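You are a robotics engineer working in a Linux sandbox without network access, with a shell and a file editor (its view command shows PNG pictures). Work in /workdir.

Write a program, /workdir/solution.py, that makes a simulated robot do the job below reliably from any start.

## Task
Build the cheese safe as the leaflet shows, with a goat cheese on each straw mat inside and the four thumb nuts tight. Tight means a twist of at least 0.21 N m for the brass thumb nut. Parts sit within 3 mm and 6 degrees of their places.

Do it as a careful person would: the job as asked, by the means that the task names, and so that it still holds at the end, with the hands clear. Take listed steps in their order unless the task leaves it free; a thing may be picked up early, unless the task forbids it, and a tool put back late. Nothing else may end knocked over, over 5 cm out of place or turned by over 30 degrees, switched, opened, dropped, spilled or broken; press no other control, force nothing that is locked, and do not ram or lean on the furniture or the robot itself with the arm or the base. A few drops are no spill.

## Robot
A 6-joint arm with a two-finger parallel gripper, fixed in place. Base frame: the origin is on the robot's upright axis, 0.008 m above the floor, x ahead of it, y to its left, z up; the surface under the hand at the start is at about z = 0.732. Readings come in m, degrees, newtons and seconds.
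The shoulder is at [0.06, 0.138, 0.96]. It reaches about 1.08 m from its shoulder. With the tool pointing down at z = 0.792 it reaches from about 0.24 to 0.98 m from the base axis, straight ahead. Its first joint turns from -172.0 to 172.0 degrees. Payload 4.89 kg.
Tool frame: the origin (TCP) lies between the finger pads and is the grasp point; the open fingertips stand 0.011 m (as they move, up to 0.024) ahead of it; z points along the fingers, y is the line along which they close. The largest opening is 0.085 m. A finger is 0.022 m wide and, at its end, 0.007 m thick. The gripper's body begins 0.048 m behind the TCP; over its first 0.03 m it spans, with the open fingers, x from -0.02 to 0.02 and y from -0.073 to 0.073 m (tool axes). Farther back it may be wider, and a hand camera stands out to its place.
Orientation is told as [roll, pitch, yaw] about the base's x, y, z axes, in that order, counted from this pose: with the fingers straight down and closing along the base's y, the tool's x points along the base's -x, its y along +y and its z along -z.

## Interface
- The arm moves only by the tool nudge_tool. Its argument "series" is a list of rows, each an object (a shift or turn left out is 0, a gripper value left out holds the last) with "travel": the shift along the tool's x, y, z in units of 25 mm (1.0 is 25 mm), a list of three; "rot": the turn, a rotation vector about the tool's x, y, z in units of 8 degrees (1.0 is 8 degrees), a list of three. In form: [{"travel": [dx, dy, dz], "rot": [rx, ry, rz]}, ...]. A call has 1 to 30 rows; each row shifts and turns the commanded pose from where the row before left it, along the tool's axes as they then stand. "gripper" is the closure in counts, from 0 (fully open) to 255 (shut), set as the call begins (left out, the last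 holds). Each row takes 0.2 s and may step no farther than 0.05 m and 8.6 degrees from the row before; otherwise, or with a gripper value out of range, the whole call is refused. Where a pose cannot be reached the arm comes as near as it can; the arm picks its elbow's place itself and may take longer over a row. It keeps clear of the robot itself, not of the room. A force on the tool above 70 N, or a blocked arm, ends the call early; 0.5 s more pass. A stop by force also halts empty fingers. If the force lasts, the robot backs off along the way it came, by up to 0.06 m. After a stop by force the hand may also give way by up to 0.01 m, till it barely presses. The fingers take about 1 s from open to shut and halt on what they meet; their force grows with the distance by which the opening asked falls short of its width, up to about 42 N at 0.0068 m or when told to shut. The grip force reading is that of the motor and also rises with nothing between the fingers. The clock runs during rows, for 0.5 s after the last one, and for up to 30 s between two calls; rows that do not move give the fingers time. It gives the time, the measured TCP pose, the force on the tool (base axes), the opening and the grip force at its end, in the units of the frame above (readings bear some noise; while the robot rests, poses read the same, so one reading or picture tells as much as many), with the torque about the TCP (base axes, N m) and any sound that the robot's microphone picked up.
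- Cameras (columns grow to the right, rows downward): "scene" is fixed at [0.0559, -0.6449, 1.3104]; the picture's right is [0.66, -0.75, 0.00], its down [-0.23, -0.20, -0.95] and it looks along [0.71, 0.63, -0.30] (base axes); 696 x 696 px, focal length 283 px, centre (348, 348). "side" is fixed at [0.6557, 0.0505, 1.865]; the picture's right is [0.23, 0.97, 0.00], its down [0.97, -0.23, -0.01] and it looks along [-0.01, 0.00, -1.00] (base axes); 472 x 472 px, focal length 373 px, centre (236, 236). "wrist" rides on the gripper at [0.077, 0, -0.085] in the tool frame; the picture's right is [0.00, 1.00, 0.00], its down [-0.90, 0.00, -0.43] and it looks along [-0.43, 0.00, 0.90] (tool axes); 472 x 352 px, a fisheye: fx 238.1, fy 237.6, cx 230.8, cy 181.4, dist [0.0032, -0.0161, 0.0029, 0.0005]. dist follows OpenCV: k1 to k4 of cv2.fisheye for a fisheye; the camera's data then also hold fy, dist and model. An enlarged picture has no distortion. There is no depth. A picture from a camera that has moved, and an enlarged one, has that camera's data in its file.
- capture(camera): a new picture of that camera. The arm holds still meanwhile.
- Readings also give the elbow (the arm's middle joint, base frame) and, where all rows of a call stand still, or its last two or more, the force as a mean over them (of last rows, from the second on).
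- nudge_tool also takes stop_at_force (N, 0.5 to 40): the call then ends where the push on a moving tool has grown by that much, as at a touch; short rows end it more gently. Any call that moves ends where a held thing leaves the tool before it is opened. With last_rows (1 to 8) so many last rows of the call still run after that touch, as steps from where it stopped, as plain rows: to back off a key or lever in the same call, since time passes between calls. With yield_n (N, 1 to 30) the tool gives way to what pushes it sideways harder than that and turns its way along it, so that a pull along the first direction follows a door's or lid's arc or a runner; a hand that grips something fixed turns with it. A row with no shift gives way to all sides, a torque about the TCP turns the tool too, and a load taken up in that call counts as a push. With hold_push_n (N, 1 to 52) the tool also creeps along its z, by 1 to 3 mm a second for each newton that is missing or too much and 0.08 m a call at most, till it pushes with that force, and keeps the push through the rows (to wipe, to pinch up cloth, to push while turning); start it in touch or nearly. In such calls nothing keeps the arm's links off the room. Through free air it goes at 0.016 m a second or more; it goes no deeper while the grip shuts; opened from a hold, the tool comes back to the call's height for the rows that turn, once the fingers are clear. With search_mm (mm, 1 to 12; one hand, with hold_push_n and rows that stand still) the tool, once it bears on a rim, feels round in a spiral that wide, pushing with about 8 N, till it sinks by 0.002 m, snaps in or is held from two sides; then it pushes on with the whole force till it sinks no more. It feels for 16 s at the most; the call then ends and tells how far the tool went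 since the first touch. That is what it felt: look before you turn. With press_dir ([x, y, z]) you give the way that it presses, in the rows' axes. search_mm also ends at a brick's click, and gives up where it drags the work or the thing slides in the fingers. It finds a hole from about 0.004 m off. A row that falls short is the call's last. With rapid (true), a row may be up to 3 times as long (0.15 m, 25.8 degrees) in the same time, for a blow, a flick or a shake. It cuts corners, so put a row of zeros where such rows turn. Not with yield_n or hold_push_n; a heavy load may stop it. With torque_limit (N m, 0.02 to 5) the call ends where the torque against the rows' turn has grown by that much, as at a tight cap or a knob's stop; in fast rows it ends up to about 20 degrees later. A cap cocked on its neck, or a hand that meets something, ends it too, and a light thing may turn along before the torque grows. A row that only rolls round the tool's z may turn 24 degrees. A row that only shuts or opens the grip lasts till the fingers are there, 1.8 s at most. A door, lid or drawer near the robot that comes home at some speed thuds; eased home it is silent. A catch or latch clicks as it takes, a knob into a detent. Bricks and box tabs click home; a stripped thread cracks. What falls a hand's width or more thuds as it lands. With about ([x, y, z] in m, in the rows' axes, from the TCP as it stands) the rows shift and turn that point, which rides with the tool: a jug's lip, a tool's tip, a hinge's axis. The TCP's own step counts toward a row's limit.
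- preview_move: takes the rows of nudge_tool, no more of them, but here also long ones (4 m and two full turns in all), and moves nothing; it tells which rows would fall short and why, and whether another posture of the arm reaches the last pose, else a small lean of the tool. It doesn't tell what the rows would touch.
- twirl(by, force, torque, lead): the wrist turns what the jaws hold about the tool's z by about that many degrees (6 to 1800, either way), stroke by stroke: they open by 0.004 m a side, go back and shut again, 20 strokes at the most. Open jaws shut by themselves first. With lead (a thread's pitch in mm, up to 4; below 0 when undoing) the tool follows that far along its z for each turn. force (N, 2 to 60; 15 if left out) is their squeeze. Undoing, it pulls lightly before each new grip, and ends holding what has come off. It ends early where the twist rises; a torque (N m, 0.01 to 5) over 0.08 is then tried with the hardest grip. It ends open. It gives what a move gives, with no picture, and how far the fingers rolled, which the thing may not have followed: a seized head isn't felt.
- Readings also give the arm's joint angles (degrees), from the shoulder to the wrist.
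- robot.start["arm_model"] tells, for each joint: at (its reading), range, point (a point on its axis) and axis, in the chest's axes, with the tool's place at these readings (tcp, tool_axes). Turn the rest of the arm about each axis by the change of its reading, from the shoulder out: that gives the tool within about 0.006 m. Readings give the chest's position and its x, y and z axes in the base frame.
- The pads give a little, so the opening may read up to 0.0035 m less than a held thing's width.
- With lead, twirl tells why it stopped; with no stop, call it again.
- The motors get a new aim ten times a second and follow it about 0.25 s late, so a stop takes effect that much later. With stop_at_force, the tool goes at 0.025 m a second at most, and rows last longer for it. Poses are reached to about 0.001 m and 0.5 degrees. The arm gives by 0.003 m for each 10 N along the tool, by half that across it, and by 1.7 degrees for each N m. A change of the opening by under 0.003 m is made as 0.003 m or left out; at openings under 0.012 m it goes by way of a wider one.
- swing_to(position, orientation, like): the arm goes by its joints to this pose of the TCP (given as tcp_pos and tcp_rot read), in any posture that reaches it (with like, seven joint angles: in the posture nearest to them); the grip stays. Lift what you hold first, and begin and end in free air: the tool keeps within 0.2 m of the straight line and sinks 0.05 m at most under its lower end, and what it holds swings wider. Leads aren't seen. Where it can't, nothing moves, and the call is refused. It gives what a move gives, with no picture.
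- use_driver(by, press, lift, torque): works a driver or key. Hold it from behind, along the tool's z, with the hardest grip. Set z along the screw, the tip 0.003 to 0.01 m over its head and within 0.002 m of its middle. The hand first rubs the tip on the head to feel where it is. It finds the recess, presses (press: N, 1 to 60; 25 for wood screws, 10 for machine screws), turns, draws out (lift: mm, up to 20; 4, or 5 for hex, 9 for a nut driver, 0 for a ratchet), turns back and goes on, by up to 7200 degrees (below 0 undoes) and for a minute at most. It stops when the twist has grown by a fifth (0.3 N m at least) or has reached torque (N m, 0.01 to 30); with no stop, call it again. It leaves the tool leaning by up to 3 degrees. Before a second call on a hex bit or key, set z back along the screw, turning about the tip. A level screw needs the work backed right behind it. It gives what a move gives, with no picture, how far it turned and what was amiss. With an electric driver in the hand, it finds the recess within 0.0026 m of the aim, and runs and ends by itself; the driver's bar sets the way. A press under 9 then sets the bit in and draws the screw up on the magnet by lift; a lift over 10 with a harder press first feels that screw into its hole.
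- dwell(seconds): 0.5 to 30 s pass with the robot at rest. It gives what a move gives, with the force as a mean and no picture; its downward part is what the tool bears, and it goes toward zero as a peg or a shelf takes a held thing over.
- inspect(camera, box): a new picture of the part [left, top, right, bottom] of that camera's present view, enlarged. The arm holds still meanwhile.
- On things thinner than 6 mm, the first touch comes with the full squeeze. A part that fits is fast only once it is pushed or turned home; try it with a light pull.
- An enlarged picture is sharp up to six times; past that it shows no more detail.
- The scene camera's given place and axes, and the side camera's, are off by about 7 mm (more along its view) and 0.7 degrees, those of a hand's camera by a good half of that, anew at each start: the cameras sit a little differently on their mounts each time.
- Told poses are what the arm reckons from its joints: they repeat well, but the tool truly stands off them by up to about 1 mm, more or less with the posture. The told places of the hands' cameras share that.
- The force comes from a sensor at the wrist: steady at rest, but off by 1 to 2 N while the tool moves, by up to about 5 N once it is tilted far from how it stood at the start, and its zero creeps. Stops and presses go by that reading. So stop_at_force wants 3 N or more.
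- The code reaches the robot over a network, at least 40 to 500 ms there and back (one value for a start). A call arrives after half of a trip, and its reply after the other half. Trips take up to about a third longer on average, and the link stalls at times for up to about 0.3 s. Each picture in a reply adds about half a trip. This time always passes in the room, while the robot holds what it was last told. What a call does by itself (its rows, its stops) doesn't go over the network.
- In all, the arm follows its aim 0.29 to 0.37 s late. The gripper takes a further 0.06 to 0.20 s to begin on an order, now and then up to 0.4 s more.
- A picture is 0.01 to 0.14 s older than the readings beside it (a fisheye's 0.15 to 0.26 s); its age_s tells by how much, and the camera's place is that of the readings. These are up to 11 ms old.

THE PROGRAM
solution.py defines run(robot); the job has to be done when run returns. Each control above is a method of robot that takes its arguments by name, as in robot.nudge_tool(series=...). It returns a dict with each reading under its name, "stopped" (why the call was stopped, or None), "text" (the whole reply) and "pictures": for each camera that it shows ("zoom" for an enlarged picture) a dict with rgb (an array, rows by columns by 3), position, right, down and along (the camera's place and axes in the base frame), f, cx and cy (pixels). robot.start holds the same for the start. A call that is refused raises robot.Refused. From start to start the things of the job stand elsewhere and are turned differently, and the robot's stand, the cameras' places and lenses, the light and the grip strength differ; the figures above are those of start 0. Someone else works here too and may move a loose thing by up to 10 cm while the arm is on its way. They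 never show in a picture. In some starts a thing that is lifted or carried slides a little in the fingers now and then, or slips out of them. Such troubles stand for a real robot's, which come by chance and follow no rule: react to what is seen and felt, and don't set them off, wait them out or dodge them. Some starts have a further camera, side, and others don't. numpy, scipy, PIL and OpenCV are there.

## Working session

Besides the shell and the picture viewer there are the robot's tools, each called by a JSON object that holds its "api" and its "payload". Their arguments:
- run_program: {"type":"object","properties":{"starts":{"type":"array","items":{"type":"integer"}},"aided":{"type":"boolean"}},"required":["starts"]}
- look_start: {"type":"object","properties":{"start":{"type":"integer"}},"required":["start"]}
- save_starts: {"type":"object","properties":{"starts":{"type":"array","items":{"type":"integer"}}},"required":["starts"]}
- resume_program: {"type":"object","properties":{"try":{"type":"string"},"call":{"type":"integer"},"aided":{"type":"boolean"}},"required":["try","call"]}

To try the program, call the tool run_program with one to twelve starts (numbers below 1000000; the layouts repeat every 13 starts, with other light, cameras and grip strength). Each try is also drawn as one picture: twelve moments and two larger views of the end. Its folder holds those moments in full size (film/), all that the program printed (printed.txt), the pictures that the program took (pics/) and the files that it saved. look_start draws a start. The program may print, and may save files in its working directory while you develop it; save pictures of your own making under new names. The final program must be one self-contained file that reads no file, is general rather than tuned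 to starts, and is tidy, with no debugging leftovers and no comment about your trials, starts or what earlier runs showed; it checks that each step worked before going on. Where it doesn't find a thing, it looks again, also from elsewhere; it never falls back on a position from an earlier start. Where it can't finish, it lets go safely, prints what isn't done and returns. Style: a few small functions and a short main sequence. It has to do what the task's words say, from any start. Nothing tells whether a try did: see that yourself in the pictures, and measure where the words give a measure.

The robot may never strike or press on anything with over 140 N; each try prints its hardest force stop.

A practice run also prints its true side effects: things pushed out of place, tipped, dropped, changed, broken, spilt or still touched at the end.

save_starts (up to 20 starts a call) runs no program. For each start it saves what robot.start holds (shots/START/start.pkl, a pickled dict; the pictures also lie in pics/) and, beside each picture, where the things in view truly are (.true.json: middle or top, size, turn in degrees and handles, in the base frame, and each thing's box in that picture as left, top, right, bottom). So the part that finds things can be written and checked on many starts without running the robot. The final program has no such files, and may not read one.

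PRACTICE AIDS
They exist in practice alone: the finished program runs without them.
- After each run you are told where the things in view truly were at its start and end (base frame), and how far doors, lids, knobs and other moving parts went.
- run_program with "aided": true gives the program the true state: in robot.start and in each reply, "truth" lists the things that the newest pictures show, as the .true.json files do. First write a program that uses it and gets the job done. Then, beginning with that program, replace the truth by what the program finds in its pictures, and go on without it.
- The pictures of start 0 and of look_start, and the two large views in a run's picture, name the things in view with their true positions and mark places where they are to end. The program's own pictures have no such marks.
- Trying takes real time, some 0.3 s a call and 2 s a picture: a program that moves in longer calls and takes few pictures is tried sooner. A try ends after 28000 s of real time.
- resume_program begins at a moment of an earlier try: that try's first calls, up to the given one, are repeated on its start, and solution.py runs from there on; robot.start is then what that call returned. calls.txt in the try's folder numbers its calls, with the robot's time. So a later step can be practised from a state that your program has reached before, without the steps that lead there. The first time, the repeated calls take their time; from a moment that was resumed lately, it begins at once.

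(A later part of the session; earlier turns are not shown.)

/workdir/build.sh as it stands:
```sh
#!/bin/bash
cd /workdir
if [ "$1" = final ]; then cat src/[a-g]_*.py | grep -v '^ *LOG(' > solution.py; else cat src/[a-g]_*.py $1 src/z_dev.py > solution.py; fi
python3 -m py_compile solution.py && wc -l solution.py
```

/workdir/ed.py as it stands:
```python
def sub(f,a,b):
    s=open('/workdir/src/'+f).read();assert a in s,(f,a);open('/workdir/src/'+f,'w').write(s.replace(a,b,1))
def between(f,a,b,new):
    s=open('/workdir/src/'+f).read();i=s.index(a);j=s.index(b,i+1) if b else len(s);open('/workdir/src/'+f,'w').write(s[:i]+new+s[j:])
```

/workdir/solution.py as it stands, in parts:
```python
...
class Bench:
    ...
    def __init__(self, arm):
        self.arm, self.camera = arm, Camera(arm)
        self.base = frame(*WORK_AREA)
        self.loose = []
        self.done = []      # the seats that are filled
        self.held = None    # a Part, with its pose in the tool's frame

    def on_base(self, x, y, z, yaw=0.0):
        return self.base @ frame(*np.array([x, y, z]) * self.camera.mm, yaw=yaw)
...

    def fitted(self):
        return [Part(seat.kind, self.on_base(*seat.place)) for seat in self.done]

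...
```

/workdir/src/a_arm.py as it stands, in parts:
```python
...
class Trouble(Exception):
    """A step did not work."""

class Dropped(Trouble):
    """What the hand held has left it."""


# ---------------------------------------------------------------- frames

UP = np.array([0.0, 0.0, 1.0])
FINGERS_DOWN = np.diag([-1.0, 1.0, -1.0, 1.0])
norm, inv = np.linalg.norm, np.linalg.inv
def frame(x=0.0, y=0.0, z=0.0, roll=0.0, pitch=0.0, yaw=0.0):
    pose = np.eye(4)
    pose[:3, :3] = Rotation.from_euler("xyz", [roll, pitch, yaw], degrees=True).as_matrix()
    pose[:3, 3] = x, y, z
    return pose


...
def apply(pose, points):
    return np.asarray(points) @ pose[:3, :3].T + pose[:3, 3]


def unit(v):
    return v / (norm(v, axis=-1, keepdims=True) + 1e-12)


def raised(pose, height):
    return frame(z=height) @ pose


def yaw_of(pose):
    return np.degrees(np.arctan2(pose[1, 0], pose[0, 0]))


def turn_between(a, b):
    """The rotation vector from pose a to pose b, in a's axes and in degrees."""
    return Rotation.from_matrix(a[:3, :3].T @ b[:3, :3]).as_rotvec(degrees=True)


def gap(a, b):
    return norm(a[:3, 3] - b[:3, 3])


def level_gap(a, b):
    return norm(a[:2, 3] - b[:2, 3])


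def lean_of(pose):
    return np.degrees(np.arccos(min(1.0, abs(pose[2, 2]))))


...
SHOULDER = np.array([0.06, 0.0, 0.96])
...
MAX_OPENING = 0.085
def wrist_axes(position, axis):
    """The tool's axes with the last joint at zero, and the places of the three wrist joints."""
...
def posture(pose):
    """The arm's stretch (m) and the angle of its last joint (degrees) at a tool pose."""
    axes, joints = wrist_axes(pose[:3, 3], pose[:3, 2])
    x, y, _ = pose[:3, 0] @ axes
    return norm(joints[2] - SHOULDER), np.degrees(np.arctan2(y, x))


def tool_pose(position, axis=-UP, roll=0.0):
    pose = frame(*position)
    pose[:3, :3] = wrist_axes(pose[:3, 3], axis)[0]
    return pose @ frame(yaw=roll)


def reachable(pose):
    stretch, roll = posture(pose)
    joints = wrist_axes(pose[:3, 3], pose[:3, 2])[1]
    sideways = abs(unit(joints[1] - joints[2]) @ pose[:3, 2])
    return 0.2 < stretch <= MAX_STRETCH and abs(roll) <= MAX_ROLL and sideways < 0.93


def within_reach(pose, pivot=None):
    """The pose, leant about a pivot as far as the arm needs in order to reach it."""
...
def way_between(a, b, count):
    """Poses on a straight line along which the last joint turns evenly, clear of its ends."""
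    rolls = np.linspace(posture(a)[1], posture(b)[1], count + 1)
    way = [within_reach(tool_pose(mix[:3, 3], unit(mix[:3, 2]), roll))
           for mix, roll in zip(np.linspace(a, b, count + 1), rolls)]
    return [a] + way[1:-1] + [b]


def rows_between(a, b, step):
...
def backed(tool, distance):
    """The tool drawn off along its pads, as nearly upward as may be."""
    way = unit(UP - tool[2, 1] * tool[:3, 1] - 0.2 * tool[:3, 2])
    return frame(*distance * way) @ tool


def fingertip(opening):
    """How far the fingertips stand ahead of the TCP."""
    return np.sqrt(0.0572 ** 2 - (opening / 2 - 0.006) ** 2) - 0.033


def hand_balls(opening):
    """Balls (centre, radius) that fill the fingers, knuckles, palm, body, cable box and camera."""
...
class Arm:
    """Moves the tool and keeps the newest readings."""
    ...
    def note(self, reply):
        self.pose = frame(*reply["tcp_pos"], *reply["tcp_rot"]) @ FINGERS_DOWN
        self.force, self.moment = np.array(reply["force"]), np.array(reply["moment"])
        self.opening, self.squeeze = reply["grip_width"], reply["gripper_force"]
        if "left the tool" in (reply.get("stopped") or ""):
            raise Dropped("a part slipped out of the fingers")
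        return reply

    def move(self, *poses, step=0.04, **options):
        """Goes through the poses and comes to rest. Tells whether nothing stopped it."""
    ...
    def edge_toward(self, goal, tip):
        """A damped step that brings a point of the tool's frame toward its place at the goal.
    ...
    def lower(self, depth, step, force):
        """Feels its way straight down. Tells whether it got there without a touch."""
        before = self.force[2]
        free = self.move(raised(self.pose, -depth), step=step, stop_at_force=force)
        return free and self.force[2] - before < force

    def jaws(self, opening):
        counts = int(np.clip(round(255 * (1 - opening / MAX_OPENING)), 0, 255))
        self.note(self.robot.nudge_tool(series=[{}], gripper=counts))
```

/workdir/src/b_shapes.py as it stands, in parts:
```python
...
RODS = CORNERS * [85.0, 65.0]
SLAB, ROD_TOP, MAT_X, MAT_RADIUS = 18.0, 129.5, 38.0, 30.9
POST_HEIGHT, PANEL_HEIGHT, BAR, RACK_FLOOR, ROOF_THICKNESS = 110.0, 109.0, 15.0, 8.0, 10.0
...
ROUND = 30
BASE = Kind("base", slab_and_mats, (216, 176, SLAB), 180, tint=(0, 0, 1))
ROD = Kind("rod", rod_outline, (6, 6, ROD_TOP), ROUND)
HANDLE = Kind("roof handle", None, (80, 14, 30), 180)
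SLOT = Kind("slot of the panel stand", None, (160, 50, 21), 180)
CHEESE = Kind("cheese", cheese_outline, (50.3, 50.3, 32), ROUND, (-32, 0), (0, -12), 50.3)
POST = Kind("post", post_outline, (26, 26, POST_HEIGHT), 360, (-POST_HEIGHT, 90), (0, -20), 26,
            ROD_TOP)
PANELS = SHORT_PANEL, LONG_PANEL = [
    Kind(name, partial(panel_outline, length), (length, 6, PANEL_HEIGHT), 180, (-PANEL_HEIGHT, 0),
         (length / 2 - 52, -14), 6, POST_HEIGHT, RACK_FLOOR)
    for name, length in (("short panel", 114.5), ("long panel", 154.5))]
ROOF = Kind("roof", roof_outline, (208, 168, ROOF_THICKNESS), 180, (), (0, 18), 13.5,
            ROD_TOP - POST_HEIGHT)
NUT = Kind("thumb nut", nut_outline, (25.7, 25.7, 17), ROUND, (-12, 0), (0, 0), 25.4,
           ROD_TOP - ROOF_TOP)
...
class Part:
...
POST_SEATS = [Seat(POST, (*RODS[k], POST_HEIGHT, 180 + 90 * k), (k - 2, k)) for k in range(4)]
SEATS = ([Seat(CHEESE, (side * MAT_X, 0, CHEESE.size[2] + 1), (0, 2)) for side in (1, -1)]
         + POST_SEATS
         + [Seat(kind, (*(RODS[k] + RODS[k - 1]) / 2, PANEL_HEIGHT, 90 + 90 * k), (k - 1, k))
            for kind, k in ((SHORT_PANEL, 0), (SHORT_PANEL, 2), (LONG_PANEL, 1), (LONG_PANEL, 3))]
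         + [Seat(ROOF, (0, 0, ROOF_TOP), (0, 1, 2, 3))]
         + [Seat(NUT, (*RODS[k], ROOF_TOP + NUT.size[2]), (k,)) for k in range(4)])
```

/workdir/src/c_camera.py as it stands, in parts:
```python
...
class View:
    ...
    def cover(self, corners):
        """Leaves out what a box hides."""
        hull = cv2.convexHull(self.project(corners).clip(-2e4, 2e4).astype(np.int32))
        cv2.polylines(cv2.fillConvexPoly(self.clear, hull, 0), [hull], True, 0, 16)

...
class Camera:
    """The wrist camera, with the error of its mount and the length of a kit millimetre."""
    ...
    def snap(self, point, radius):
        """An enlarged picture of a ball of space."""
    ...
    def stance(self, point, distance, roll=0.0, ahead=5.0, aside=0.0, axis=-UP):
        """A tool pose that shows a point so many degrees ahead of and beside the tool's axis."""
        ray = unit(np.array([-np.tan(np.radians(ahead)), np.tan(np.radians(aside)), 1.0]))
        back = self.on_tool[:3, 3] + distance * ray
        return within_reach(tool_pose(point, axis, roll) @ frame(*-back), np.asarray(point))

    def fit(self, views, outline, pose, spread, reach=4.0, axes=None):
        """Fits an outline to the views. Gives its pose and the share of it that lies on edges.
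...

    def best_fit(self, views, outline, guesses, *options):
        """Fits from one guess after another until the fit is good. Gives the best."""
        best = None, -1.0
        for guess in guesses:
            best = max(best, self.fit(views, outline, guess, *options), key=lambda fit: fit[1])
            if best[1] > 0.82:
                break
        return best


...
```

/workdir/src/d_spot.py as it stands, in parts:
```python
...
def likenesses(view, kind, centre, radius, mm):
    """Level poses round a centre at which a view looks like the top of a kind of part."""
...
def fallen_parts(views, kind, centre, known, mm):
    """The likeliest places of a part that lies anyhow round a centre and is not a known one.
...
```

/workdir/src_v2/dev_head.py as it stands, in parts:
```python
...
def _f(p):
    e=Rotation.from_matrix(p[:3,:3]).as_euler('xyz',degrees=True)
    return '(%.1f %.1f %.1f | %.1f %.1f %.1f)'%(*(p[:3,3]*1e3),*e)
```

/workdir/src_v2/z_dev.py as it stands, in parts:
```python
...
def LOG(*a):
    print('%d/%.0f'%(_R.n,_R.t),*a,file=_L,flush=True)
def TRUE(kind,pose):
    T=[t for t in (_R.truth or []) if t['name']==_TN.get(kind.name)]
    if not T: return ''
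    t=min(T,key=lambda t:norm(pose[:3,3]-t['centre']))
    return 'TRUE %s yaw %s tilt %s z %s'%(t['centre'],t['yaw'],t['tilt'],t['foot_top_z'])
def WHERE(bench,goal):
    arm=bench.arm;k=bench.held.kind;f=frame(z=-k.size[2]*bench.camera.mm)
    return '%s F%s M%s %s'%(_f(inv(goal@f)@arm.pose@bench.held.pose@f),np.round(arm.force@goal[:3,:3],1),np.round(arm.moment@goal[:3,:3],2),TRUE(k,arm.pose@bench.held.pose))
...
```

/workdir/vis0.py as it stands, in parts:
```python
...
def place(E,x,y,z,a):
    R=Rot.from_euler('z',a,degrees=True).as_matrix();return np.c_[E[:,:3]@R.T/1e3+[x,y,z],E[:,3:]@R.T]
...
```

```bash
cd /workdir && cat > src/e_bench.py <<'E'
# ---------------------------------------------------------------- what stands where

WORK_AREA = np.array([0.65, 0.15, 0.755])
SURVEY = (0.1, -0.3), (-0.15, -0.3), (-0.15, 0.0), (0.1, 0.0), (0.1, 0.3), (-0.15, 0.3)
ALL_ROUND = ((0, 0, 0, 0), (90, 18, 0, 0), (90, -18, 0, 0), (0, 0, 0.2, 0.5), (0, 0, 0.65, 0),
             (0, 0, 0.2, -0.5), (-90, -18, 0, 0), (-90, 18, 0, 0))

# How far off a pose may be before a fit, as Camera.fit takes it.
UNCALIBRATED = 8, 8, 15, 0.1, 0.1, 3, 5, 4, 4, 4, 0.5, 0.5, 0.5
SHIFTED = 4, 4, 0.01, 0.001, 0.001, 0.3
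LEVEL = 4, 4, 1, 0.1, 0.1, 4
ANYHOW = 4, 4, 4, 4, 4, 4
IN_HAND = 0.15, 0.7, 3, 0.7, 4, 1


def same_spot(a, b, mm):
    return a.kind is b.kind and norm((a.middle(mm) - b.middle(mm))[:2]) < 0.02


def level_motion(before, after):
    """The level shift and turn that take the places of some poses to those of others."""
    a, b = (np.array([complex(*pose[:2, 3]) for pose in poses]) for poses in (before, after))
    yaw = np.angle(np.vdot(a - a.mean(), b - b.mean()), deg=True)
    return frame(b.mean().real, b.mean().imag, yaw=yaw) @ frame(-a.mean().real, -a.mean().imag)


class Bench:
    """Looks at the table and keeps track of the base and of the loose and the fitted parts."""

    def __init__(self, arm):
        self.arm, self.camera = arm, Camera(arm)
        self.base = frame(*WORK_AREA)
        self.laid_out = []  # the parts as they were first seen
        self.loose = []
        self.done = []      # the seats that are filled
        self.held = None    # a Part, with its pose in the tool's frame

    @property
    def mm(self):
        return self.camera.mm

    def on_base(self, x, y, z, yaw=0.0):
        return self.base @ frame(*np.array([x, y, z]) * self.mm, yaw=yaw)

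    def table(self):
        return self.on_base(0, 0, -SLAB)[2, 3]

    def radius(self, kind):
        """How much of the room a close picture of a part should take in."""
        return 0.6 * max(kind.size[:2] if kind is ROD else kind.size) * self.mm + 0.015

    def fitted(self):
        return [Part(seat.kind, self.on_base(*seat.place)) for seat in self.done]

    def obstacles(self):
        parts, slot_top = self.loose + self.fitted(), SLOT.size[2] - RACK_FLOOR - PANEL_HEIGHT
        return (parts + [Part(BASE, self.base)]
                + [Part(ROD, self.on_base(*rod, ROD_TOP)) for rod in RODS]
                + [Part(HANDLE, raised(part.pose, HANDLE.size[2] * self.mm))
                   for part in self.fitted() if part.kind is ROOF]
                + [Part(SLOT, raised(part.pose, slot_top * self.mm))
                   for part in self.laid_out if part.kind in PANELS])

    def free_height(self, poses=(FINGERS_DOWN,)):
        """The height from which the hand and its load pass over everything, turned as in poses."""
        balls = hand_balls(self.arm.opening)
        if self.held:
            load = self.held.corners(self.mm)
            balls = np.r_[balls, np.c_[load, 0.1 * norm(load[:, :2], axis=1)]]
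        hang = max((balls[:, 3] - balls[:, :3] @ pose[2, :3]).max() for pose in poses)
        return max(thing.top(self.mm) for thing in self.obstacles()) + 0.022 + hang

    def travel(self, goal):
        self.arm.travel(goal, self.free_height(way_between(self.arm.pose, goal, 12)))

    def headroom(self, point):
        """How near the camera may come to a point from above."""
        return self.free_height() - self.camera.on_tool[2, 3] - point[2]

    def hover(self, point, distance):
        """Brings the camera as nearly above a point as the arm allows."""
        distance = max(distance, self.headroom(point))
        now = np.clip(posture(self.arm.pose)[1], -150, 150)
        stances = {roll: self.camera.stance(point, distance, roll, ahead=0)
                   for roll in (now, 0, -90, 90, -150, 150)}
        self.travel(stances[min(stances, key=lambda r: lean_of(stances[r]) + abs(r - now) / 100)])

    def views_round(self, point, distance, radius):
        """Pictures of a ball of space from three sides and from above."""
        distance, views = max(distance, self.headroom(point) + 0.03), []
        out = unit((point - SHOULDER) * [1, 1, 0]) * (1 if norm(point[:2]) > 0.58 else -1)
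        for lean_out, lean_left in ((0.0, 0.4), (0.4, 0.0), (0.0, -0.4), (-0.1, 0.0)):
            axis = unit(lean_out * out + lean_left * np.cross(UP, out) - UP)
            self.travel(self.camera.stance(point, distance / -axis[2], axis=axis))
            views.append(self.camera.snap(point, radius))
        return views

    def spot(self, view, kind, centre, radius):
        """The parts of a kind that a view shows with their tops at about the centre's height."""
        for guess, likeness in likenesses(view, kind, centre, radius, self.mm):
            pose, quality = self.camera.fit([view], kind.outline, guess, LEVEL)
            LOG('   spot', kind.name, _f(pose), '%.2f %.2f' % (likeness, quality))
            if quality > 0.66 and likeness * quality > 0.48:
                yield Part(kind, pose)

    def scan(self, point, radius, kinds):
        """Takes a picture and brings the list of the upright parts round a point up to date."""
        view = self.camera.snap(point, radius)
        others = self.fitted() + [part for part in self.loose if part.astray]
        for kind in kinds:
            top = self.table() + (kind.floor + kind.size[2]) * self.mm
            found = [part for part in self.spot(view, kind, np.r_[point[:2], top], 1.2 * radius)
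                     if not any(same_spot(part, other, self.mm) for other in others)]
            self.loose = found + [
                part for part in self.loose if part.kind is not kind or part.astray or
                (norm(part.pose[:2, 3] - point[:2]) > 0.2 * radius
                 and not any(same_spot(part, other, self.mm) for other in found))]

    def survey(self, kinds, spread=1.0):
        for ahead, left in SURVEY:
            point = self.base[:3, 3] + [spread * ahead, spread * left, 0.0]
            self.travel(self.camera.stance(point, 0.42, ahead=10))
            self.scan(point, 0.22, kinds)

    def examine(self, part):
        """Measures a part that lies anyhow, from all round. Tells whether it is really there."""
        kind, middle = part.kind, part.middle(self.mm)
        views = self.views_round(middle, 0.2 + self.radius(kind), self.radius(kind))
        for view, thing in product(views, self.obstacles()):
            if thing.top(self.mm) > part.top(self.mm) + 0.04:
                view.cover(thing.corners(self.mm))
        guesses = [part.pose] + [
            frame(*middle, pitch=tilt, yaw=yaw) @ frame(z=kind.size[2] * self.mm / 2)
            for tilt in (0, 20, 45, 90, 180) for yaw in range(0, 360 if tilt % 180 else 1, 30)
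            if kind.symmetry == ROUND]
        pose, _ = self.camera.best_fit(views, kind.outline, guesses, ANYHOW, enough=1.0)
        part.pose, quality = self.camera.fit(views, kind.outline, pose, ANYHOW, 2)
        LOG(' examine', kind.name, _f(part.pose), '%.2f' % quality, TRUE(kind, part.pose))
        return quality > 0.5

    def search(self, kind, point):
        """Looks round a point for parts of a kind that lie anyhow, and lists them as loose."""
        centre = np.r_[point[:2], self.table()]
        views = self.views_round(centre + 0.04 * UP, 0.42, 0.2)
        known = [part for part in self.loose + self.fitted() if part.kind is kind]
        for part in fallen_parts(views, kind, centre, known, self.mm):
            part.pose, quality = self.camera.fit(views, kind.outline, part.pose, ANYHOW)
            LOG('  candidate', _f(part.pose), '%.2f' % quality)
            self.loose.append(part)
            if (quality < 0.58 or not self.examine(part)
                    or any(same_spot(part, other, self.mm) for other in known)):
                self.loose.remove(part)
            else:
                known.append(part)

    def find(self, kind):
        """A loose part of a kind, freshly seen. Looks ever more widely if none is known."""
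        looks = [partial(self.survey, [kind])]
        looks += [partial(self.search, kind, self.base[:2, 3] + [ahead, spread * left])
                  for spread in (1, 1.8) for ahead, left in SURVEY if left or spread == 1]
        for _ in range(len(looks) + 8):
            known = [part for part in self.loose if part.kind is kind]
            if known:
                part = min(known, key=lambda part: (not part.astray, norm(part.pose[:3, 3])))
                if part := self.see_again(part):
                    return part
            elif looks:
                looks.pop(0)()
        raise Lost(f"no loose {kind.name} is to be seen")

    def see_again(self, part):
        """The part, if it is still where it was last seen."""
        kind, point = part.kind, part.pose[:3, 3]
        if not part.astray:
            self.hover(point, 0.215 + 0.6 * kind.size[0] * self.mm)
            self.scan(point, 0.12 + 0.3 * kind.size[0] * self.mm, {kind, POST})
            return next((seen for seen in self.loose if same_spot(seen, part, self.mm)), None)
        if self.examine(part):
            return part
        self.loose.remove(part)
        return self.search(kind, point)

    def find_base(self):
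        """Finds roughly where the bare base is."""
        for ahead, left in ((0.0, 0.0),) + SURVEY:
            point = self.base[:3, 3] + [ahead, left, 0.0]
            self.travel(self.camera.stance(point, 0.5, ahead=12))
            view = self.camera.snap(point, 0.4)
            guesses = [guess for size in (0.9, 0.95, 1.0, 1.05, 1.1)
                       for guess in likenesses(view, BASE, point, 0.45, size * self.mm)]
            pose, likeness = max(guesses, key=lambda guess: guess[1], default=(None, 0.0))
            if likeness > 0.6:
                return pose
        raise Lost("the base is not to be seen")

    def measure_base(self):
        """Views the base from all round, for its pose, the kit's size and the camera's mount."""
        for _ in range(3):
            self.base = base = self.find_base()
            middle, views = base[:3, 3], []
            out = unit((middle - SHOULDER) * [1, 1, 0])
            for roll, aside, lean_out, lean_left in ALL_ROUND:
                axis = unit(lean_out * out + lean_left * np.cross(UP, out) - UP)
                self.travel(self.camera.stance(middle, 0.29 / -axis[2], roll, 8, aside, axis))
                views.append(self.camera.snap(middle + 0.03 * UP, 0.14))
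            for reach in (16, 4):
                base, quality = self.camera.fit(views, base_outline, base, UNCALIBRATED, reach)
            LOG('base', _f(base), quality, self.camera.mm, _f(self.camera.mount))
            if quality > 0.84:
                self.base = base
                return
            self.camera.mount, self.camera.mm = np.eye(4), 0.001
        raise Lost("the base could not be measured")

    def sight(self, kind, guess):
        """Measures a part that should be at a pose, from straight above."""
        radius = 0.6 * kind.size[0] * self.mm + 0.015
        self.hover(guess[:3, 3], 0.1 + 1.5 * radius)
        reach = min(2.5, kind.size[0] / 6)
        shifts = sorted(product(0.0015 * reach * np.arange(-2, 3), repeat=2), key=norm)
        pose, quality = self.camera.best_fit(
            [self.camera.snap(guess[:3, 3], radius)], kind.outline,
            [guess @ frame(*shift) for shift in shifts], ANYHOW if kind is ROOF else LEVEL, reach)
        LOG(' sight', kind.name, _f(inv(guess) @ pose), '%.2f' % quality, TRUE(kind, pose))
        return pose, quality

    def track_base(self, corners):
        """Brings the base's pose up to date by the tips of some of its rods."""
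        for _ in range(3):
            tips = [self.on_base(*RODS[k], ROD_TOP) for k in corners]
            seen, qualities = zip(*[self.sight(ROD, tip) for tip in tips])
            if min(qualities) > 0.66:
                self.base = level_motion(tips, seen) @ self.base
                LOG(' track', _f(self.base))
                return
            self.seek_base()
        raise Trouble("the rods are not to be seen")

    def seek_base(self):
        """Finds the base anew, with whatever is built on it, in case it has been moved."""
        centre = self.on_base(0, 0, -SLAB)[:3, 3]
        views = self.views_round(centre, 0.45, 0.22)
        guesses = [self.base]
        for part in fallen_parts(views, BASE, centre, [], self.mm):
            moved = inv(self.base) @ part.pose
            guesses.append(self.base @ frame(*moved[:2, 3], yaw=(yaw_of(moved) + 90) % 180 - 90))
        self.base, quality = self.camera.best_fit(views, BASE.outline, guesses, (4, 4, 0.01, 0.001, 0.001, 4), 6)
        LOG(' seek base', _f(self.base), quality)

    def measure_held(self, spread=IN_HAND):
        """Measures how the held part sits in the fingers, in which it may have slid or swung.
        Tells whether it was seen there."""
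        kind, tool, corners = self.held.kind, self.arm.pose, self.held.corners(self.mm)
        ends = corners[[np.argmax(corners @ [1, side, side]) for side in (1, -1)]]
        views = [self.camera.snap(point, 0.045)
                 for point in apply(tool, 0.7 * ends + 0.3 * corners.mean(0))]
        plumb = tool @ frame(pitch=np.degrees(np.arctan2(-tool[2, 0], -tool[2, 2])))
        slips = sorted(product((0, -5, 5), (0, 4, -4, 9, 14, 20), (0, -4, 4, -9, 9)),
                       key=lambda slip: abs(np.array(slip)) @ [5, 1, 1])
        expected = inv(plumb) @ tool @ self.held.pose
        guesses = [plumb @ frame(x / 1000, 0, z / 1000, pitch=pitch) @ expected
                   for x, z, pitch in slips]
        pose, quality = self.camera.best_fit(views, kind.outline, guesses, spread, 3, plumb)
        LOG(' in hand', _f(inv(tool) @ pose @ inv(self.held.pose)), '%.2f' % quality)
        if quality > 0.6:
            self.held.pose = inv(tool) @ pose
        return quality > 0.6


E
cat > src/f_work.py <<'E'
# ---------------------------------------------------------------- choosing a grip

ROOM = 0.014    # how much wider than a part the jaws open


@dataclass
class Grip:
    tool: np.ndarray        # where the tool takes the part
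    in_hand: np.ndarray     # the part's pose in the tool's frame
    width: float
    cost: float
    by_bar: bool = False    # one finger goes into a panel's window


def twins(kind, pose):
    """The poses that a part can be turned to about its z without a change."""
    return [pose @ frame(yaw=turn) for turn in range(0, 360, kind.symmetry)]


def holds(kind, mm, max_lean):
    """The tool's poses in the frame of a part that it grips by the top, each with its lean."""
    for lean in range(-max_lean, max_lean + 1, 5):
        for yaw in range(0, 360, 90 if kind is POST else kind.symmetry):
            yield (frame(yaw=yaw) @ FINGERS_DOWN
                   @ frame(kind.pinch[0] * mm, 0, -kind.pinch[1] * mm, pitch=lean)
                   @ frame(z=0.011 - fingertip(kind.width * mm))), abs(lean)


def upright_grips(part, mm, max_lean):
    """Grips for a part as it is laid out. A panel can rock a little in its slot."""
    foot = frame(z=-part.kind.size[2] * mm)
    for hold, lean in holds(part.kind, mm, max_lean):
        for rock in (0, -1.5, 1.5, -3, 3) if part.kind in PANELS else (0,):
            yield Grip(part.pose @ foot @ frame(roll=rock) @ inv(foot) @ hold, inv(hold),
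                       part.kind.width * mm, lean + 4 * abs(rock))


def fallen_grips(part, mm, max_lean):
    """Grips for a part that lies anyhow: from either end, and less deep near the ground."""
    kind, pose = part.kind, part.pose
    if kind.symmetry == ROUND:
        pose = pose @ frame(yaw=np.degrees(np.arctan2(pose[2, 1], pose[2, 0])))
    ends = [pose]
    if kind.flip and (max_lean or kind is not NUT):
        ends.append(pose @ frame(z=kind.flip[0] * mm, roll=180, yaw=kind.flip[1]))
    for end in ends:
        for (hold, lean), short in product(holds(kind, mm, max_lean), (0, 4, 7)):
            tool = end @ hold @ frame(z=-short / 1000)
            yield Grip(tool, inv(tool) @ (pose if kind is NUT else end), kind.width * mm,
                       lean / 2 + lean_of(tool) / 2 + 3 * short)
        for yaw, x in product((0, 180), (0, -25, 25) if kind in PANELS and max_lean > 45 else ()):
            for roll in (0, 180):
                hold = (frame(x * mm, 0, -BAR / 2 * mm, roll=90, yaw=yaw)
                        @ frame(z=-fingertip(BAR * mm), yaw=roll))
                yield Grip(end @ hold, inv(hold), BAR * mm, 60 + abs(x) / 2, by_bar=True)


def awkwardness(bench, things, tool, lift, opening):
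    """A cost that grows as the hand comes near to things or to the end of its roll, and as the
    wrist sinks behind the parts, where nothing was measured."""
    if tool[2, 2] > 0.05 or not (reachable(tool) and reachable(backed(tool, lift))):
        return np.inf
    hand, joints = hand_balls(opening), wrist_axes(tool[:3, 3], tool[:3, 2])[1]
    centres, radii = np.r_[apply(tool, hand[:, :3]), joints], np.r_[hand[:, 3], [0.065] * 3]
    gaps = [thing.distance(centres, bench.mm) for thing in things]
    gaps = (np.r_[gaps, [centres[:, 2] - bench.table()]] - radii).min(1)
    crowding = (30 * np.exp(-np.maximum(gaps, -0.02) / 0.006) + 300 * (gaps < 0.0005)).sum()
    behind = (joints - bench.base[:3, 3]) @ [1, 0, -1] - 0.05
    return crowding + 2000 * max(0.0, *behind) + (posture(tool)[1] / 100) ** 2


def choose_grip(bench, part, grips, goals, lift):
    """The handiest of some grips and goals (poses with costs) for a part, after their cost."""
    things = [thing for thing in bench.obstacles() if thing is not part]
    best = np.inf, None, None
    for grip in sorted(grips, key=lambda grip: grip.cost):
        if grip.cost >= best[0]:
            break
        taking = grip.cost + awkwardness(bench, things, grip.tool, 0.03, grip.width + ROOM)
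        taking += 60 * sum(gap(tool, grip.tool) < 0.01 and norm(turn_between(tool, grip.tool)) < 12
                           for tool in bench.failed_grips)
        for goal, cost in goals:
            if taking + cost < min(best[0], 1000):
                tool = goal @ inv(grip.in_hand)
                cost += taking + awkwardness(bench, things, tool, lift, grip.width + ROOM)
                best = min(best, (cost, grip, goal), key=lambda choice: choice[0])
    return best


def free_places(bench, part, tilt):
    """Poses (with costs) for a part on the bare table, where parts were laid out."""
    size, places = np.array(part.kind.size) * bench.mm, []
    things = [thing for thing in bench.obstacles() if thing is not part]
    body = np.array(list(product(np.linspace(-0.5, 0.5, 5), repeat=3))) * size - size[2] / 2 * UP
    for home, yaw in product(bench.laid_out, range(0, 360, 30)):
        middle = *home.pose[:2, 3], bench.table() + size[0 if tilt else 2] / 2
        pose = frame(*middle, pitch=tilt, yaw=yaw) @ frame(z=size[2] / 2)
        room = min(thing.distance(apply(pose, body), bench.mm).min() for thing in things)
        if room > 0.01:
            toward_edge = abs(pose[0, 3] - bench.base[0, 3])
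            places.append((pose, 1 / room + 100 * toward_edge + 30 * level_gap(pose, part.pose)))
    return sorted(places, key=lambda place: place[1])[:72]


def plan_grip(bench, part, seat):
    """A grip for a part, and where to put it down for a new grip if it cannot go to its seat."""
    kind, mm = part.kind, bench.mm
    grips = partial(fallen_grips if part.astray else upright_grips, part, mm)
    seated = [(pose, 0.0) for pose in twins(kind, bench.on_base(*seat.place))]
    max_lean = {NUT: 0, POST: 30}.get(kind, 45)
    cost, grip, _ = choose_grip(bench, part, grips(max_lean), seated, kind.entry * mm + 0.02)
    best = cost + 1000 * (kind is ROOF and bench.on_the_work(part)), grip, None
    for tilt, detour in ((0, 120), (90, 250))[:1 + (kind.symmetry == ROUND)]:
        if best[0] > detour:
            cost, grip, goal = choose_grip(bench, part, grips(50), free_places(bench, part, tilt), 0.03)
            best = min(best, (cost + detour, grip, goal), key=lambda choice: choice[0])
    if best[1] is None:
        raise Trouble(f"the {kind.name} cannot be reached")
    LOG(' plan', '%.0f' % best[0], _f(best[1].tool), _f(best[1].in_hand), best[2] is not None and _f(best[2]))
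    return best[1:]


# ---------------------------------------------------------------- taking and putting down

def look_again(bench, part, from_above):
    """Measures an upright part just before the grip. If it looks wrong, it counts as astray."""
    kind, camera = part.kind, bench.camera
    views = [from_above, camera.snap(part.pose[:3, 3], 0.6 * kind.size[0] * bench.mm + 0.015)]
    pose, quality = camera.fit(views, kind.outline, part.pose, ANYHOW if kind in PANELS else LEVEL)
    pose, still = camera.fit(views[1:], kind.outline, pose, SHIFTED, 2)
    LOG(' take', kind.name, _f(pose), _f(inv(part.pose) @ pose), '%.2f %.2f' % (quality, still), TRUE(kind, pose))
    if still < 0.78:
        part.astray = still > 0.4
        raise Trouble(f"the {kind.name} is not as it seemed")
    return frame(*pose[:3, 3], yaw=yaw_of(pose)) if lean_of(pose) < 5 else pose


def take(bench, part, grip):
    arm, kind, tool = bench.arm, part.kind, grip.tool
    from_above = bench.camera.snap(part.pose[:3, 3], 0.6 * kind.size[0] * bench.mm + 0.015)
    arm.jaws(grip.width + ROOM)
    bench.travel(within_reach(backed(tool, 0.04)))
    if not part.astray:
        tool = look_again(bench, part, from_above) @ inv(part.pose) @ tool
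    bench.failed_grips.append(tool)
    arm.move(backed(tool, 0.03))
    free = arm.move(backed(tool, -0.003 * grip.by_bar), step=0.002 if part.astray else 0.005, stop_at_force=6)
    LOG(' down', free, _f(inv(tool) @ arm.pose), arm.force)
    if not free and gap(arm.pose, tool) > 0.003:
        raise Trouble(f"the fingers met something beside the {kind.name}")
    arm.jaws(grip.width - 0.0025 if kind is CHEESE else 0.0)
    LOG(' shut', arm.opening, '%.4f' % grip.width, arm.squeeze, arm.force)
    if abs(arm.opening - grip.width) > 0.004:
        raise Trouble(f"the fingers missed the {kind.name}")
    bench.failed_grips.pop()
    bench.loose.remove(part)
    bench.held = Part(kind, frame(*(inv(arm.pose) @ tool)[:3, 3] * [1, 0, 1]) @ grip.in_hand)


def carry(bench, pose):
    """Lifts the held part gently and brings it to a pose."""
    bench.arm.move(raised(bench.arm.pose, 0.025), step=0.008)
    bench.travel(within_reach(pose @ inv(bench.held.pose)))


def let_go(bench):
    arm = bench.arm
    arm.jaws(min(arm.opening + 0.012, MAX_OPENING))
    bench.held = None
    arm.move(within_reach(backed(arm.pose, 0.04)), step=0.01)


def put_down(bench, goal):
    """Stands the held part on the table."""
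    arm = bench.arm
    carry(bench, raised(goal, 0.035))
    bench.measure_held(ANYHOW)
    arm.move(raised(goal, 0.015) @ inv(bench.held.pose))
    arm.lower(0.022, 0.001, 3.5)
    LOG('  put', WHERE(bench, goal))
    bench.loose.append(Part(bench.held.kind, goal, astray=True))
    let_go(bench)


# ---------------------------------------------------------------- seating parts

NUT_TORQUES = 0.3, 0.3, 0.3, 0.29, 0.27, 0.26, 0.25, 0.25, 0.24, 0.24    # N m; a weak grip slips


def sight_seat(bench, seat):
    """Measures where a part has to go: a panel goes by the grooves as its posts really stand."""
    bench.track_base(seat.corners)
    goal, grooves = bench.on_base(*seat.place), []
    if seat.kind not in PANELS:
        return goal
    for corner in reversed(seat.corners):
        post, _ = bench.sight(POST, bench.on_base(*POST_SEATS[corner].place))
        both = apply(post, np.eye(3)[:2] * 10 * bench.mm)
        grooves.append(min(apply(inv(goal), both), key=norm))
    (x, y, _), (dx, dy, _) = np.mean(grooves, 0), grooves[0] - grooves[1]
    LOG('  grooves %.2f %.2f %.2f span %.2f' % (x * 1e3, y * 1e3, np.degrees(dy / dx), dx / bench.mm))
    return goal @ frame(x, y, yaw=np.degrees(dy / dx))


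def height_over(bench, goal):
    """How far the held part's foot is above where it would be at a pose."""
    foot = [0, 0, -bench.held.kind.size[2] * bench.mm]
    return (apply(bench.arm.pose @ bench.held.pose, foot) - apply(goal, foot))[2]


def line_up(bench, goal, *heights):
    """Brings the held part's foot over its place, with a correction at each of some heights."""
    foot = bench.held.corners(bench.mm)[1::2].mean(0)
    for height in heights:
        bench.arm.edge_toward(raised(goal, height) @ inv(bench.held.pose), foot)


def feel_for_way(arm):
    down = (-UP @ arm.pose[:3, :3]).tolist()
    arm.note(arm.robot.nudge_tool(series=[{}], hold_push_n=8, search_mm=3, press_dir=down))


def thread_on(bench, goal, height):
    """Lowers the held part over its rods to a height. Where it catches, it feels for the way."""
    for slack in (0.0012, 0.002, 0.003, 0.003, 0.003):
        bench.arm.lower(height_over(bench, goal) - height + 0.006, 0.002, 8)
        LOG('  lower', WHERE(bench, goal))
        if height_over(bench, goal) < height + slack:
            return
        feel_for_way(bench.arm)
        LOG('  search', WHERE(bench, goal))
    raise Trouble(f"the {bench.held.kind.name} does not go over its rod")


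def seat_post(bench, goal):
    """Tips the post's foot inward to pass the brass angle, then outward against it."""
    arm = bench.arm
    thread_on(bench, goal, 0.018)
    top, grip = (inv(goal) @ arm.pose @ bench.held.pose)[:3, 3], inv(bench.held.pose)
    for yaw, tip in ((0, 0.75), (1.5, 0.9), (-1.5, 0.9), (0, 1.3), (3, 1.1), (-3, 1.1), (0, 0.4)):
        arm.move(goal @ frame(*top, roll=tip, pitch=-tip, yaw=yaw) @ grip)
        LOG('  in', WHERE(bench, goal))
        arm.lower(height_over(bench, goal) + 0.004, 0.001, 9)
        LOG('  lower', WHERE(bench, goal))
        if height_over(bench, goal) < 0.003:
            standing = raised(arm.pose @ bench.held.pose, 0.001)
            arm.move(standing @ frame(roll=-2 * tip, pitch=2 * tip) @ grip)
            LOG('  out', WHERE(bench, goal))
            return
    raise Trouble("the post does not pass its brass angle")


def seat_panel(bench, goal):
    """Tries the panel lightly on the grooves, a little beside each time, and slides it down."""
    arm, entry = bench.arm, POST_HEIGHT * bench.mm
    for attempt in range(1, 21):
        arm.lower(0.014, 0.0005, 3.5)
        LOG('  probe', attempt, WHERE(bench, goal))
        if height_over(bench, goal) < entry - 0.006:
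            arm.lower(height_over(bench, goal) + 0.008, 0.002, 9)
            LOG('  lower', WHERE(bench, goal))
            if height_over(bench, goal) < 0.008:
                return
        arm.move(raised(arm.pose, entry + 0.01 - height_over(bench, goal)), step=0.005)
        bench.measure_held()
        beside = apply(frame(yaw=137.5 * attempt), [0.0003 * np.sqrt(attempt), 0, 0])
        line_up(bench, goal @ frame(*beside), entry + 0.008, entry + 0.005)
    raise Trouble(f"the {bench.held.kind.name} does not go into its grooves")


def seat_part(bench, goal, spread):
    """Carries the held part to its seat and lowers it until it rests there."""
    arm, kind, entry = bench.arm, bench.held.kind, bench.held.kind.entry * bench.mm
    goal = min(twins(kind, goal), key=lambda pose: awkwardness(
        bench, bench.obstacles(), pose @ inv(bench.held.pose), entry, arm.opening + 0.01))
    carry(bench, raised(goal, entry + 0.022))
    if not bench.measure_held(spread):
        raise Trouble(f"the {kind.name} is not seen in the hand")
    arm.move(raised(goal, entry + 0.01) @ inv(bench.held.pose))
    line_up(bench, goal, entry + 0.008, entry + 0.005)
    LOG('  line', WHERE(bench, goal))
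    if kind is CHEESE:
        arm.lower(0.01, 0.001, 3.5)
        LOG('  lower', WHERE(bench, goal))
    elif kind is POST:
        seat_post(bench, goal)
    elif kind in PANELS:
        seat_panel(bench, goal)
    else:
        thread_on(bench, goal, entry - 0.003 if kind is NUT else 0.0)


def tighten(bench):
    """Runs the nut down its thread until the wrist feels the torque."""
    arm, (x, y) = bench.arm, bench.arm.pose[:2, 3]
    bench.held = None
    for torque in NUT_TORQUES:
        reply = arm.note(arm.robot.twirl(by=1800, force=15, torque=torque, lead=1.0))
        LOG(' twirl', torque, reply["text"].split('\n')[12:], _f(arm.pose), TRUE(NUT, arm.pose))
        if reply["stopped"]:
            return "torque asked for" in reply["stopped"]
        if lean_of(arm.pose) > 1.5:
            arm.move(tool_pose([x, y, arm.pose[2, 3]], roll=posture(arm.pose)[1]))
    return False


def check_seated(bench, seat):
    """Looks whether a part sits in its place. If not, it counts as loose again."""
    goal = bench.on_base(*seat.place)
    pose, quality = bench.sight(seat.kind, goal)
    beside, above = {CHEESE: (0.0022, 0.005), ROOF: (0.008, 0.0025), NUT: (0.008, 0.002),
                     POST: (0.008, 0.0045)}.get(seat.kind, (0.006, 0.01))
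    part = Part(seat.kind, pose, astray=True)
    if (quality < 0.65 or level_gap(pose, goal) > beside
            or part.top(bench.mm) - Part(seat.kind, goal).top(bench.mm) > above):
        bench.done.remove(seat)
        bench.loose.append(part)
        raise Trouble(f"a {seat.kind.name} does not sit in its place")


def fill(bench, seat):
    """Fits a part in a seat or, if it lies badly for that, puts it down in a better way."""
    kind = seat.kind
    hidden = any(part.kind in (ROOF, NUT) and bench.on_the_work(part) for part in bench.loose)
    goal = bench.on_base(*seat.place) if hidden else sight_seat(bench, seat)
    part = bench.find(kind)
    grip, stopover = plan_grip(bench, part, seat)
    take(bench, part, grip)
    if stopover is not None:
        return put_down(bench, stopover)
    if not (kind is NUT and level_gap(part.pose, goal) < 0.005):
        seat_part(bench, goal, ANYHOW if part.astray else IN_HAND)
    if kind is NUT and not tighten(bench):
        bench.loose.append(Part(NUT, goal, astray=True))
        raise Trouble("a thumb nut did not get tight")
    let_go(bench)
    bench.done.append(seat)
    return check_seated(bench, seat)


def put_aside(bench):
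    """Draws the held part out of wherever it is, and stands it on the table."""
    arm, held = bench.arm, bench.held
    arm.move(within_reach(raised(arm.pose, max(0.0, bench.free_height([arm.pose]) - arm.pose[2, 3]))), step=0.005)
    places = free_places(bench, Part(held.kind, arm.pose @ held.pose), 0)
    goal, _ = min(places, key=lambda place: place[1] + awkwardness(
        bench, bench.obstacles(), place[0] @ inv(held.pose), 0.03, arm.opening + ROOM))
    put_down(bench, goal)


def free_hand(bench, trouble):
    """Empties the hand after a trouble, and looks for what has fallen."""
    try:
        if bench.held and not isinstance(trouble, Dropped):
            put_aside(bench)
    except Trouble as further:
        print(f"Also, {further}.")
    lost, point = bench.held, bench.arm.pose[:3, 3]
    let_go(bench)
    if lost:
        bench.search(lost.kind, point)


def build(bench):
    """Fills the seats in the leaflet's order. After a trouble it looks after the cheeses again."""
    unchecked = []
    for _ in range(len(SEATS) + 25):
        seat = next((seat for seat in SEATS if seat not in bench.done), None)
        if seat is None:
            return
        try:
            while unchecked and seat.kind is not NUT and not any(map(bench.on_the_work, bench.loose)):
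                check_seated(bench, unchecked.pop())
            fill(bench, seat)
        except Lost:
            raise
        except Trouble as trouble:
            print(f"Trying again: {trouble}.")
            LOG('TROUBLE', trouble, seat.kind.name, _f(bench.arm.pose))
            if isinstance(trouble, Dropped):
                unchecked = [seat for seat in bench.done if seat.kind is CHEESE]
            free_hand(bench, trouble)


def run(robot):
    bench = Bench(Arm(robot))
    try:
        bench.measure_base()
        bench.survey({seat.kind for seat in SEATS})
        bench.laid_out = [Part(part.kind, part.pose) for part in bench.loose]
        build(bench)
    except Trouble as trouble:
        print(f"Giving up: {trouble}.")
    missing = [seat.kind.name for seat in SEATS if seat not in bench.done]
    print(f"Not fitted: {', '.join(missing)}." if missing else "The cheese safe is built.")


E
python3 - <<'E'
from ed import *
sub('a_arm.py','''class Dropped(Trouble):
    """What the hand held has left it."""
''','''class Dropped(Trouble):
    """What the hand held has left it."""


class Lost(Trouble):
    """A thing was looked for everywhere, in vain."""
''')
sub('c_camera.py','def best_fit(self, views, outline, guesses, *options):','def best_fit(self, views, outline, guesses, *options, enough=0.82):')
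sub('c_camera.py','best[1] > 0.82','best[1] > enough')
sub('e_bench.py',"        self.held = None    # a Part, with its pose in the tool's frame\n","        self.held = None    # a Part, with its pose in the tool's frame\n        self.failed_grips = []\n")
sub('e_bench.py','    def fitted(self):','''    def on_the_work(self, part):
        """Whether a loose part lies on the base or leans over it."""
        points = np.r_[part.corners(self.mm), [part.middle(self.mm)]]
        over = abs(apply(inv(self.base), points))[:, :2] < np.array(BASE.size[:2]) * self.mm / 2
        return part.astray and over.all(1).any()

    def fitted(self):''')
E
./build.sh
```

```text
1443 solution.py
```

```bash
cd /workdir && cat > src/x_slip.py <<'E'
# practice only: lets a part go at a random moment of a carry
_P={'cheese':.5,'post':.4,'short panel':.5,'long panel':.5,'roof':.7,'thumb nut':.5}
_rng=None;_carry=carry;_again=set()
def carry(bench,pose):
    global _rng
    arm=bench.arm;robot=arm.robot
    _rng=_rng or np.random.default_rng(int(robot.start['pictures']['wrist']['rgb'].sum())+_SEED)
    first=len(bench.done) not in _again;_again.add(len(bench.done))
    if not first or _rng.random()>_P[bench.held.kind.name]: return _carry(bench,pose)
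    arm.move(raised(arm.pose, 0.025), step=0.008)
    goal=within_reach(pose @ inv(bench.held.pose));h=bench.free_height(way_between(arm.pose, goal, 12))
    way=[arm.pose]+[within_reach(raised(p, max(0.0, h - p[2, 3]))) for p in (arm.pose, goal)]+[goal]
    rows=[row for a, b in zip(way, way[1:]) for row in rows_between(a, b, 0.04) + [{}]]+[{}]
    k=int(_rng.integers(1,min(len(rows)-1,30)))
    arm.note(robot.nudge_tool(series=rows[:k]))
    arm.note(robot.nudge_tool(series=rows[k:k+2],gripper=int(255*(1-(arm.opening+0.008)/MAX_OPENING))))
    LOG('PRACTICE DROP',bench.held.kind.name,k,len(rows))
    raise Dropped('practice')
_SEED=0
E
./build.sh src/x_slip.py
```

```text
1462 solution.py
```

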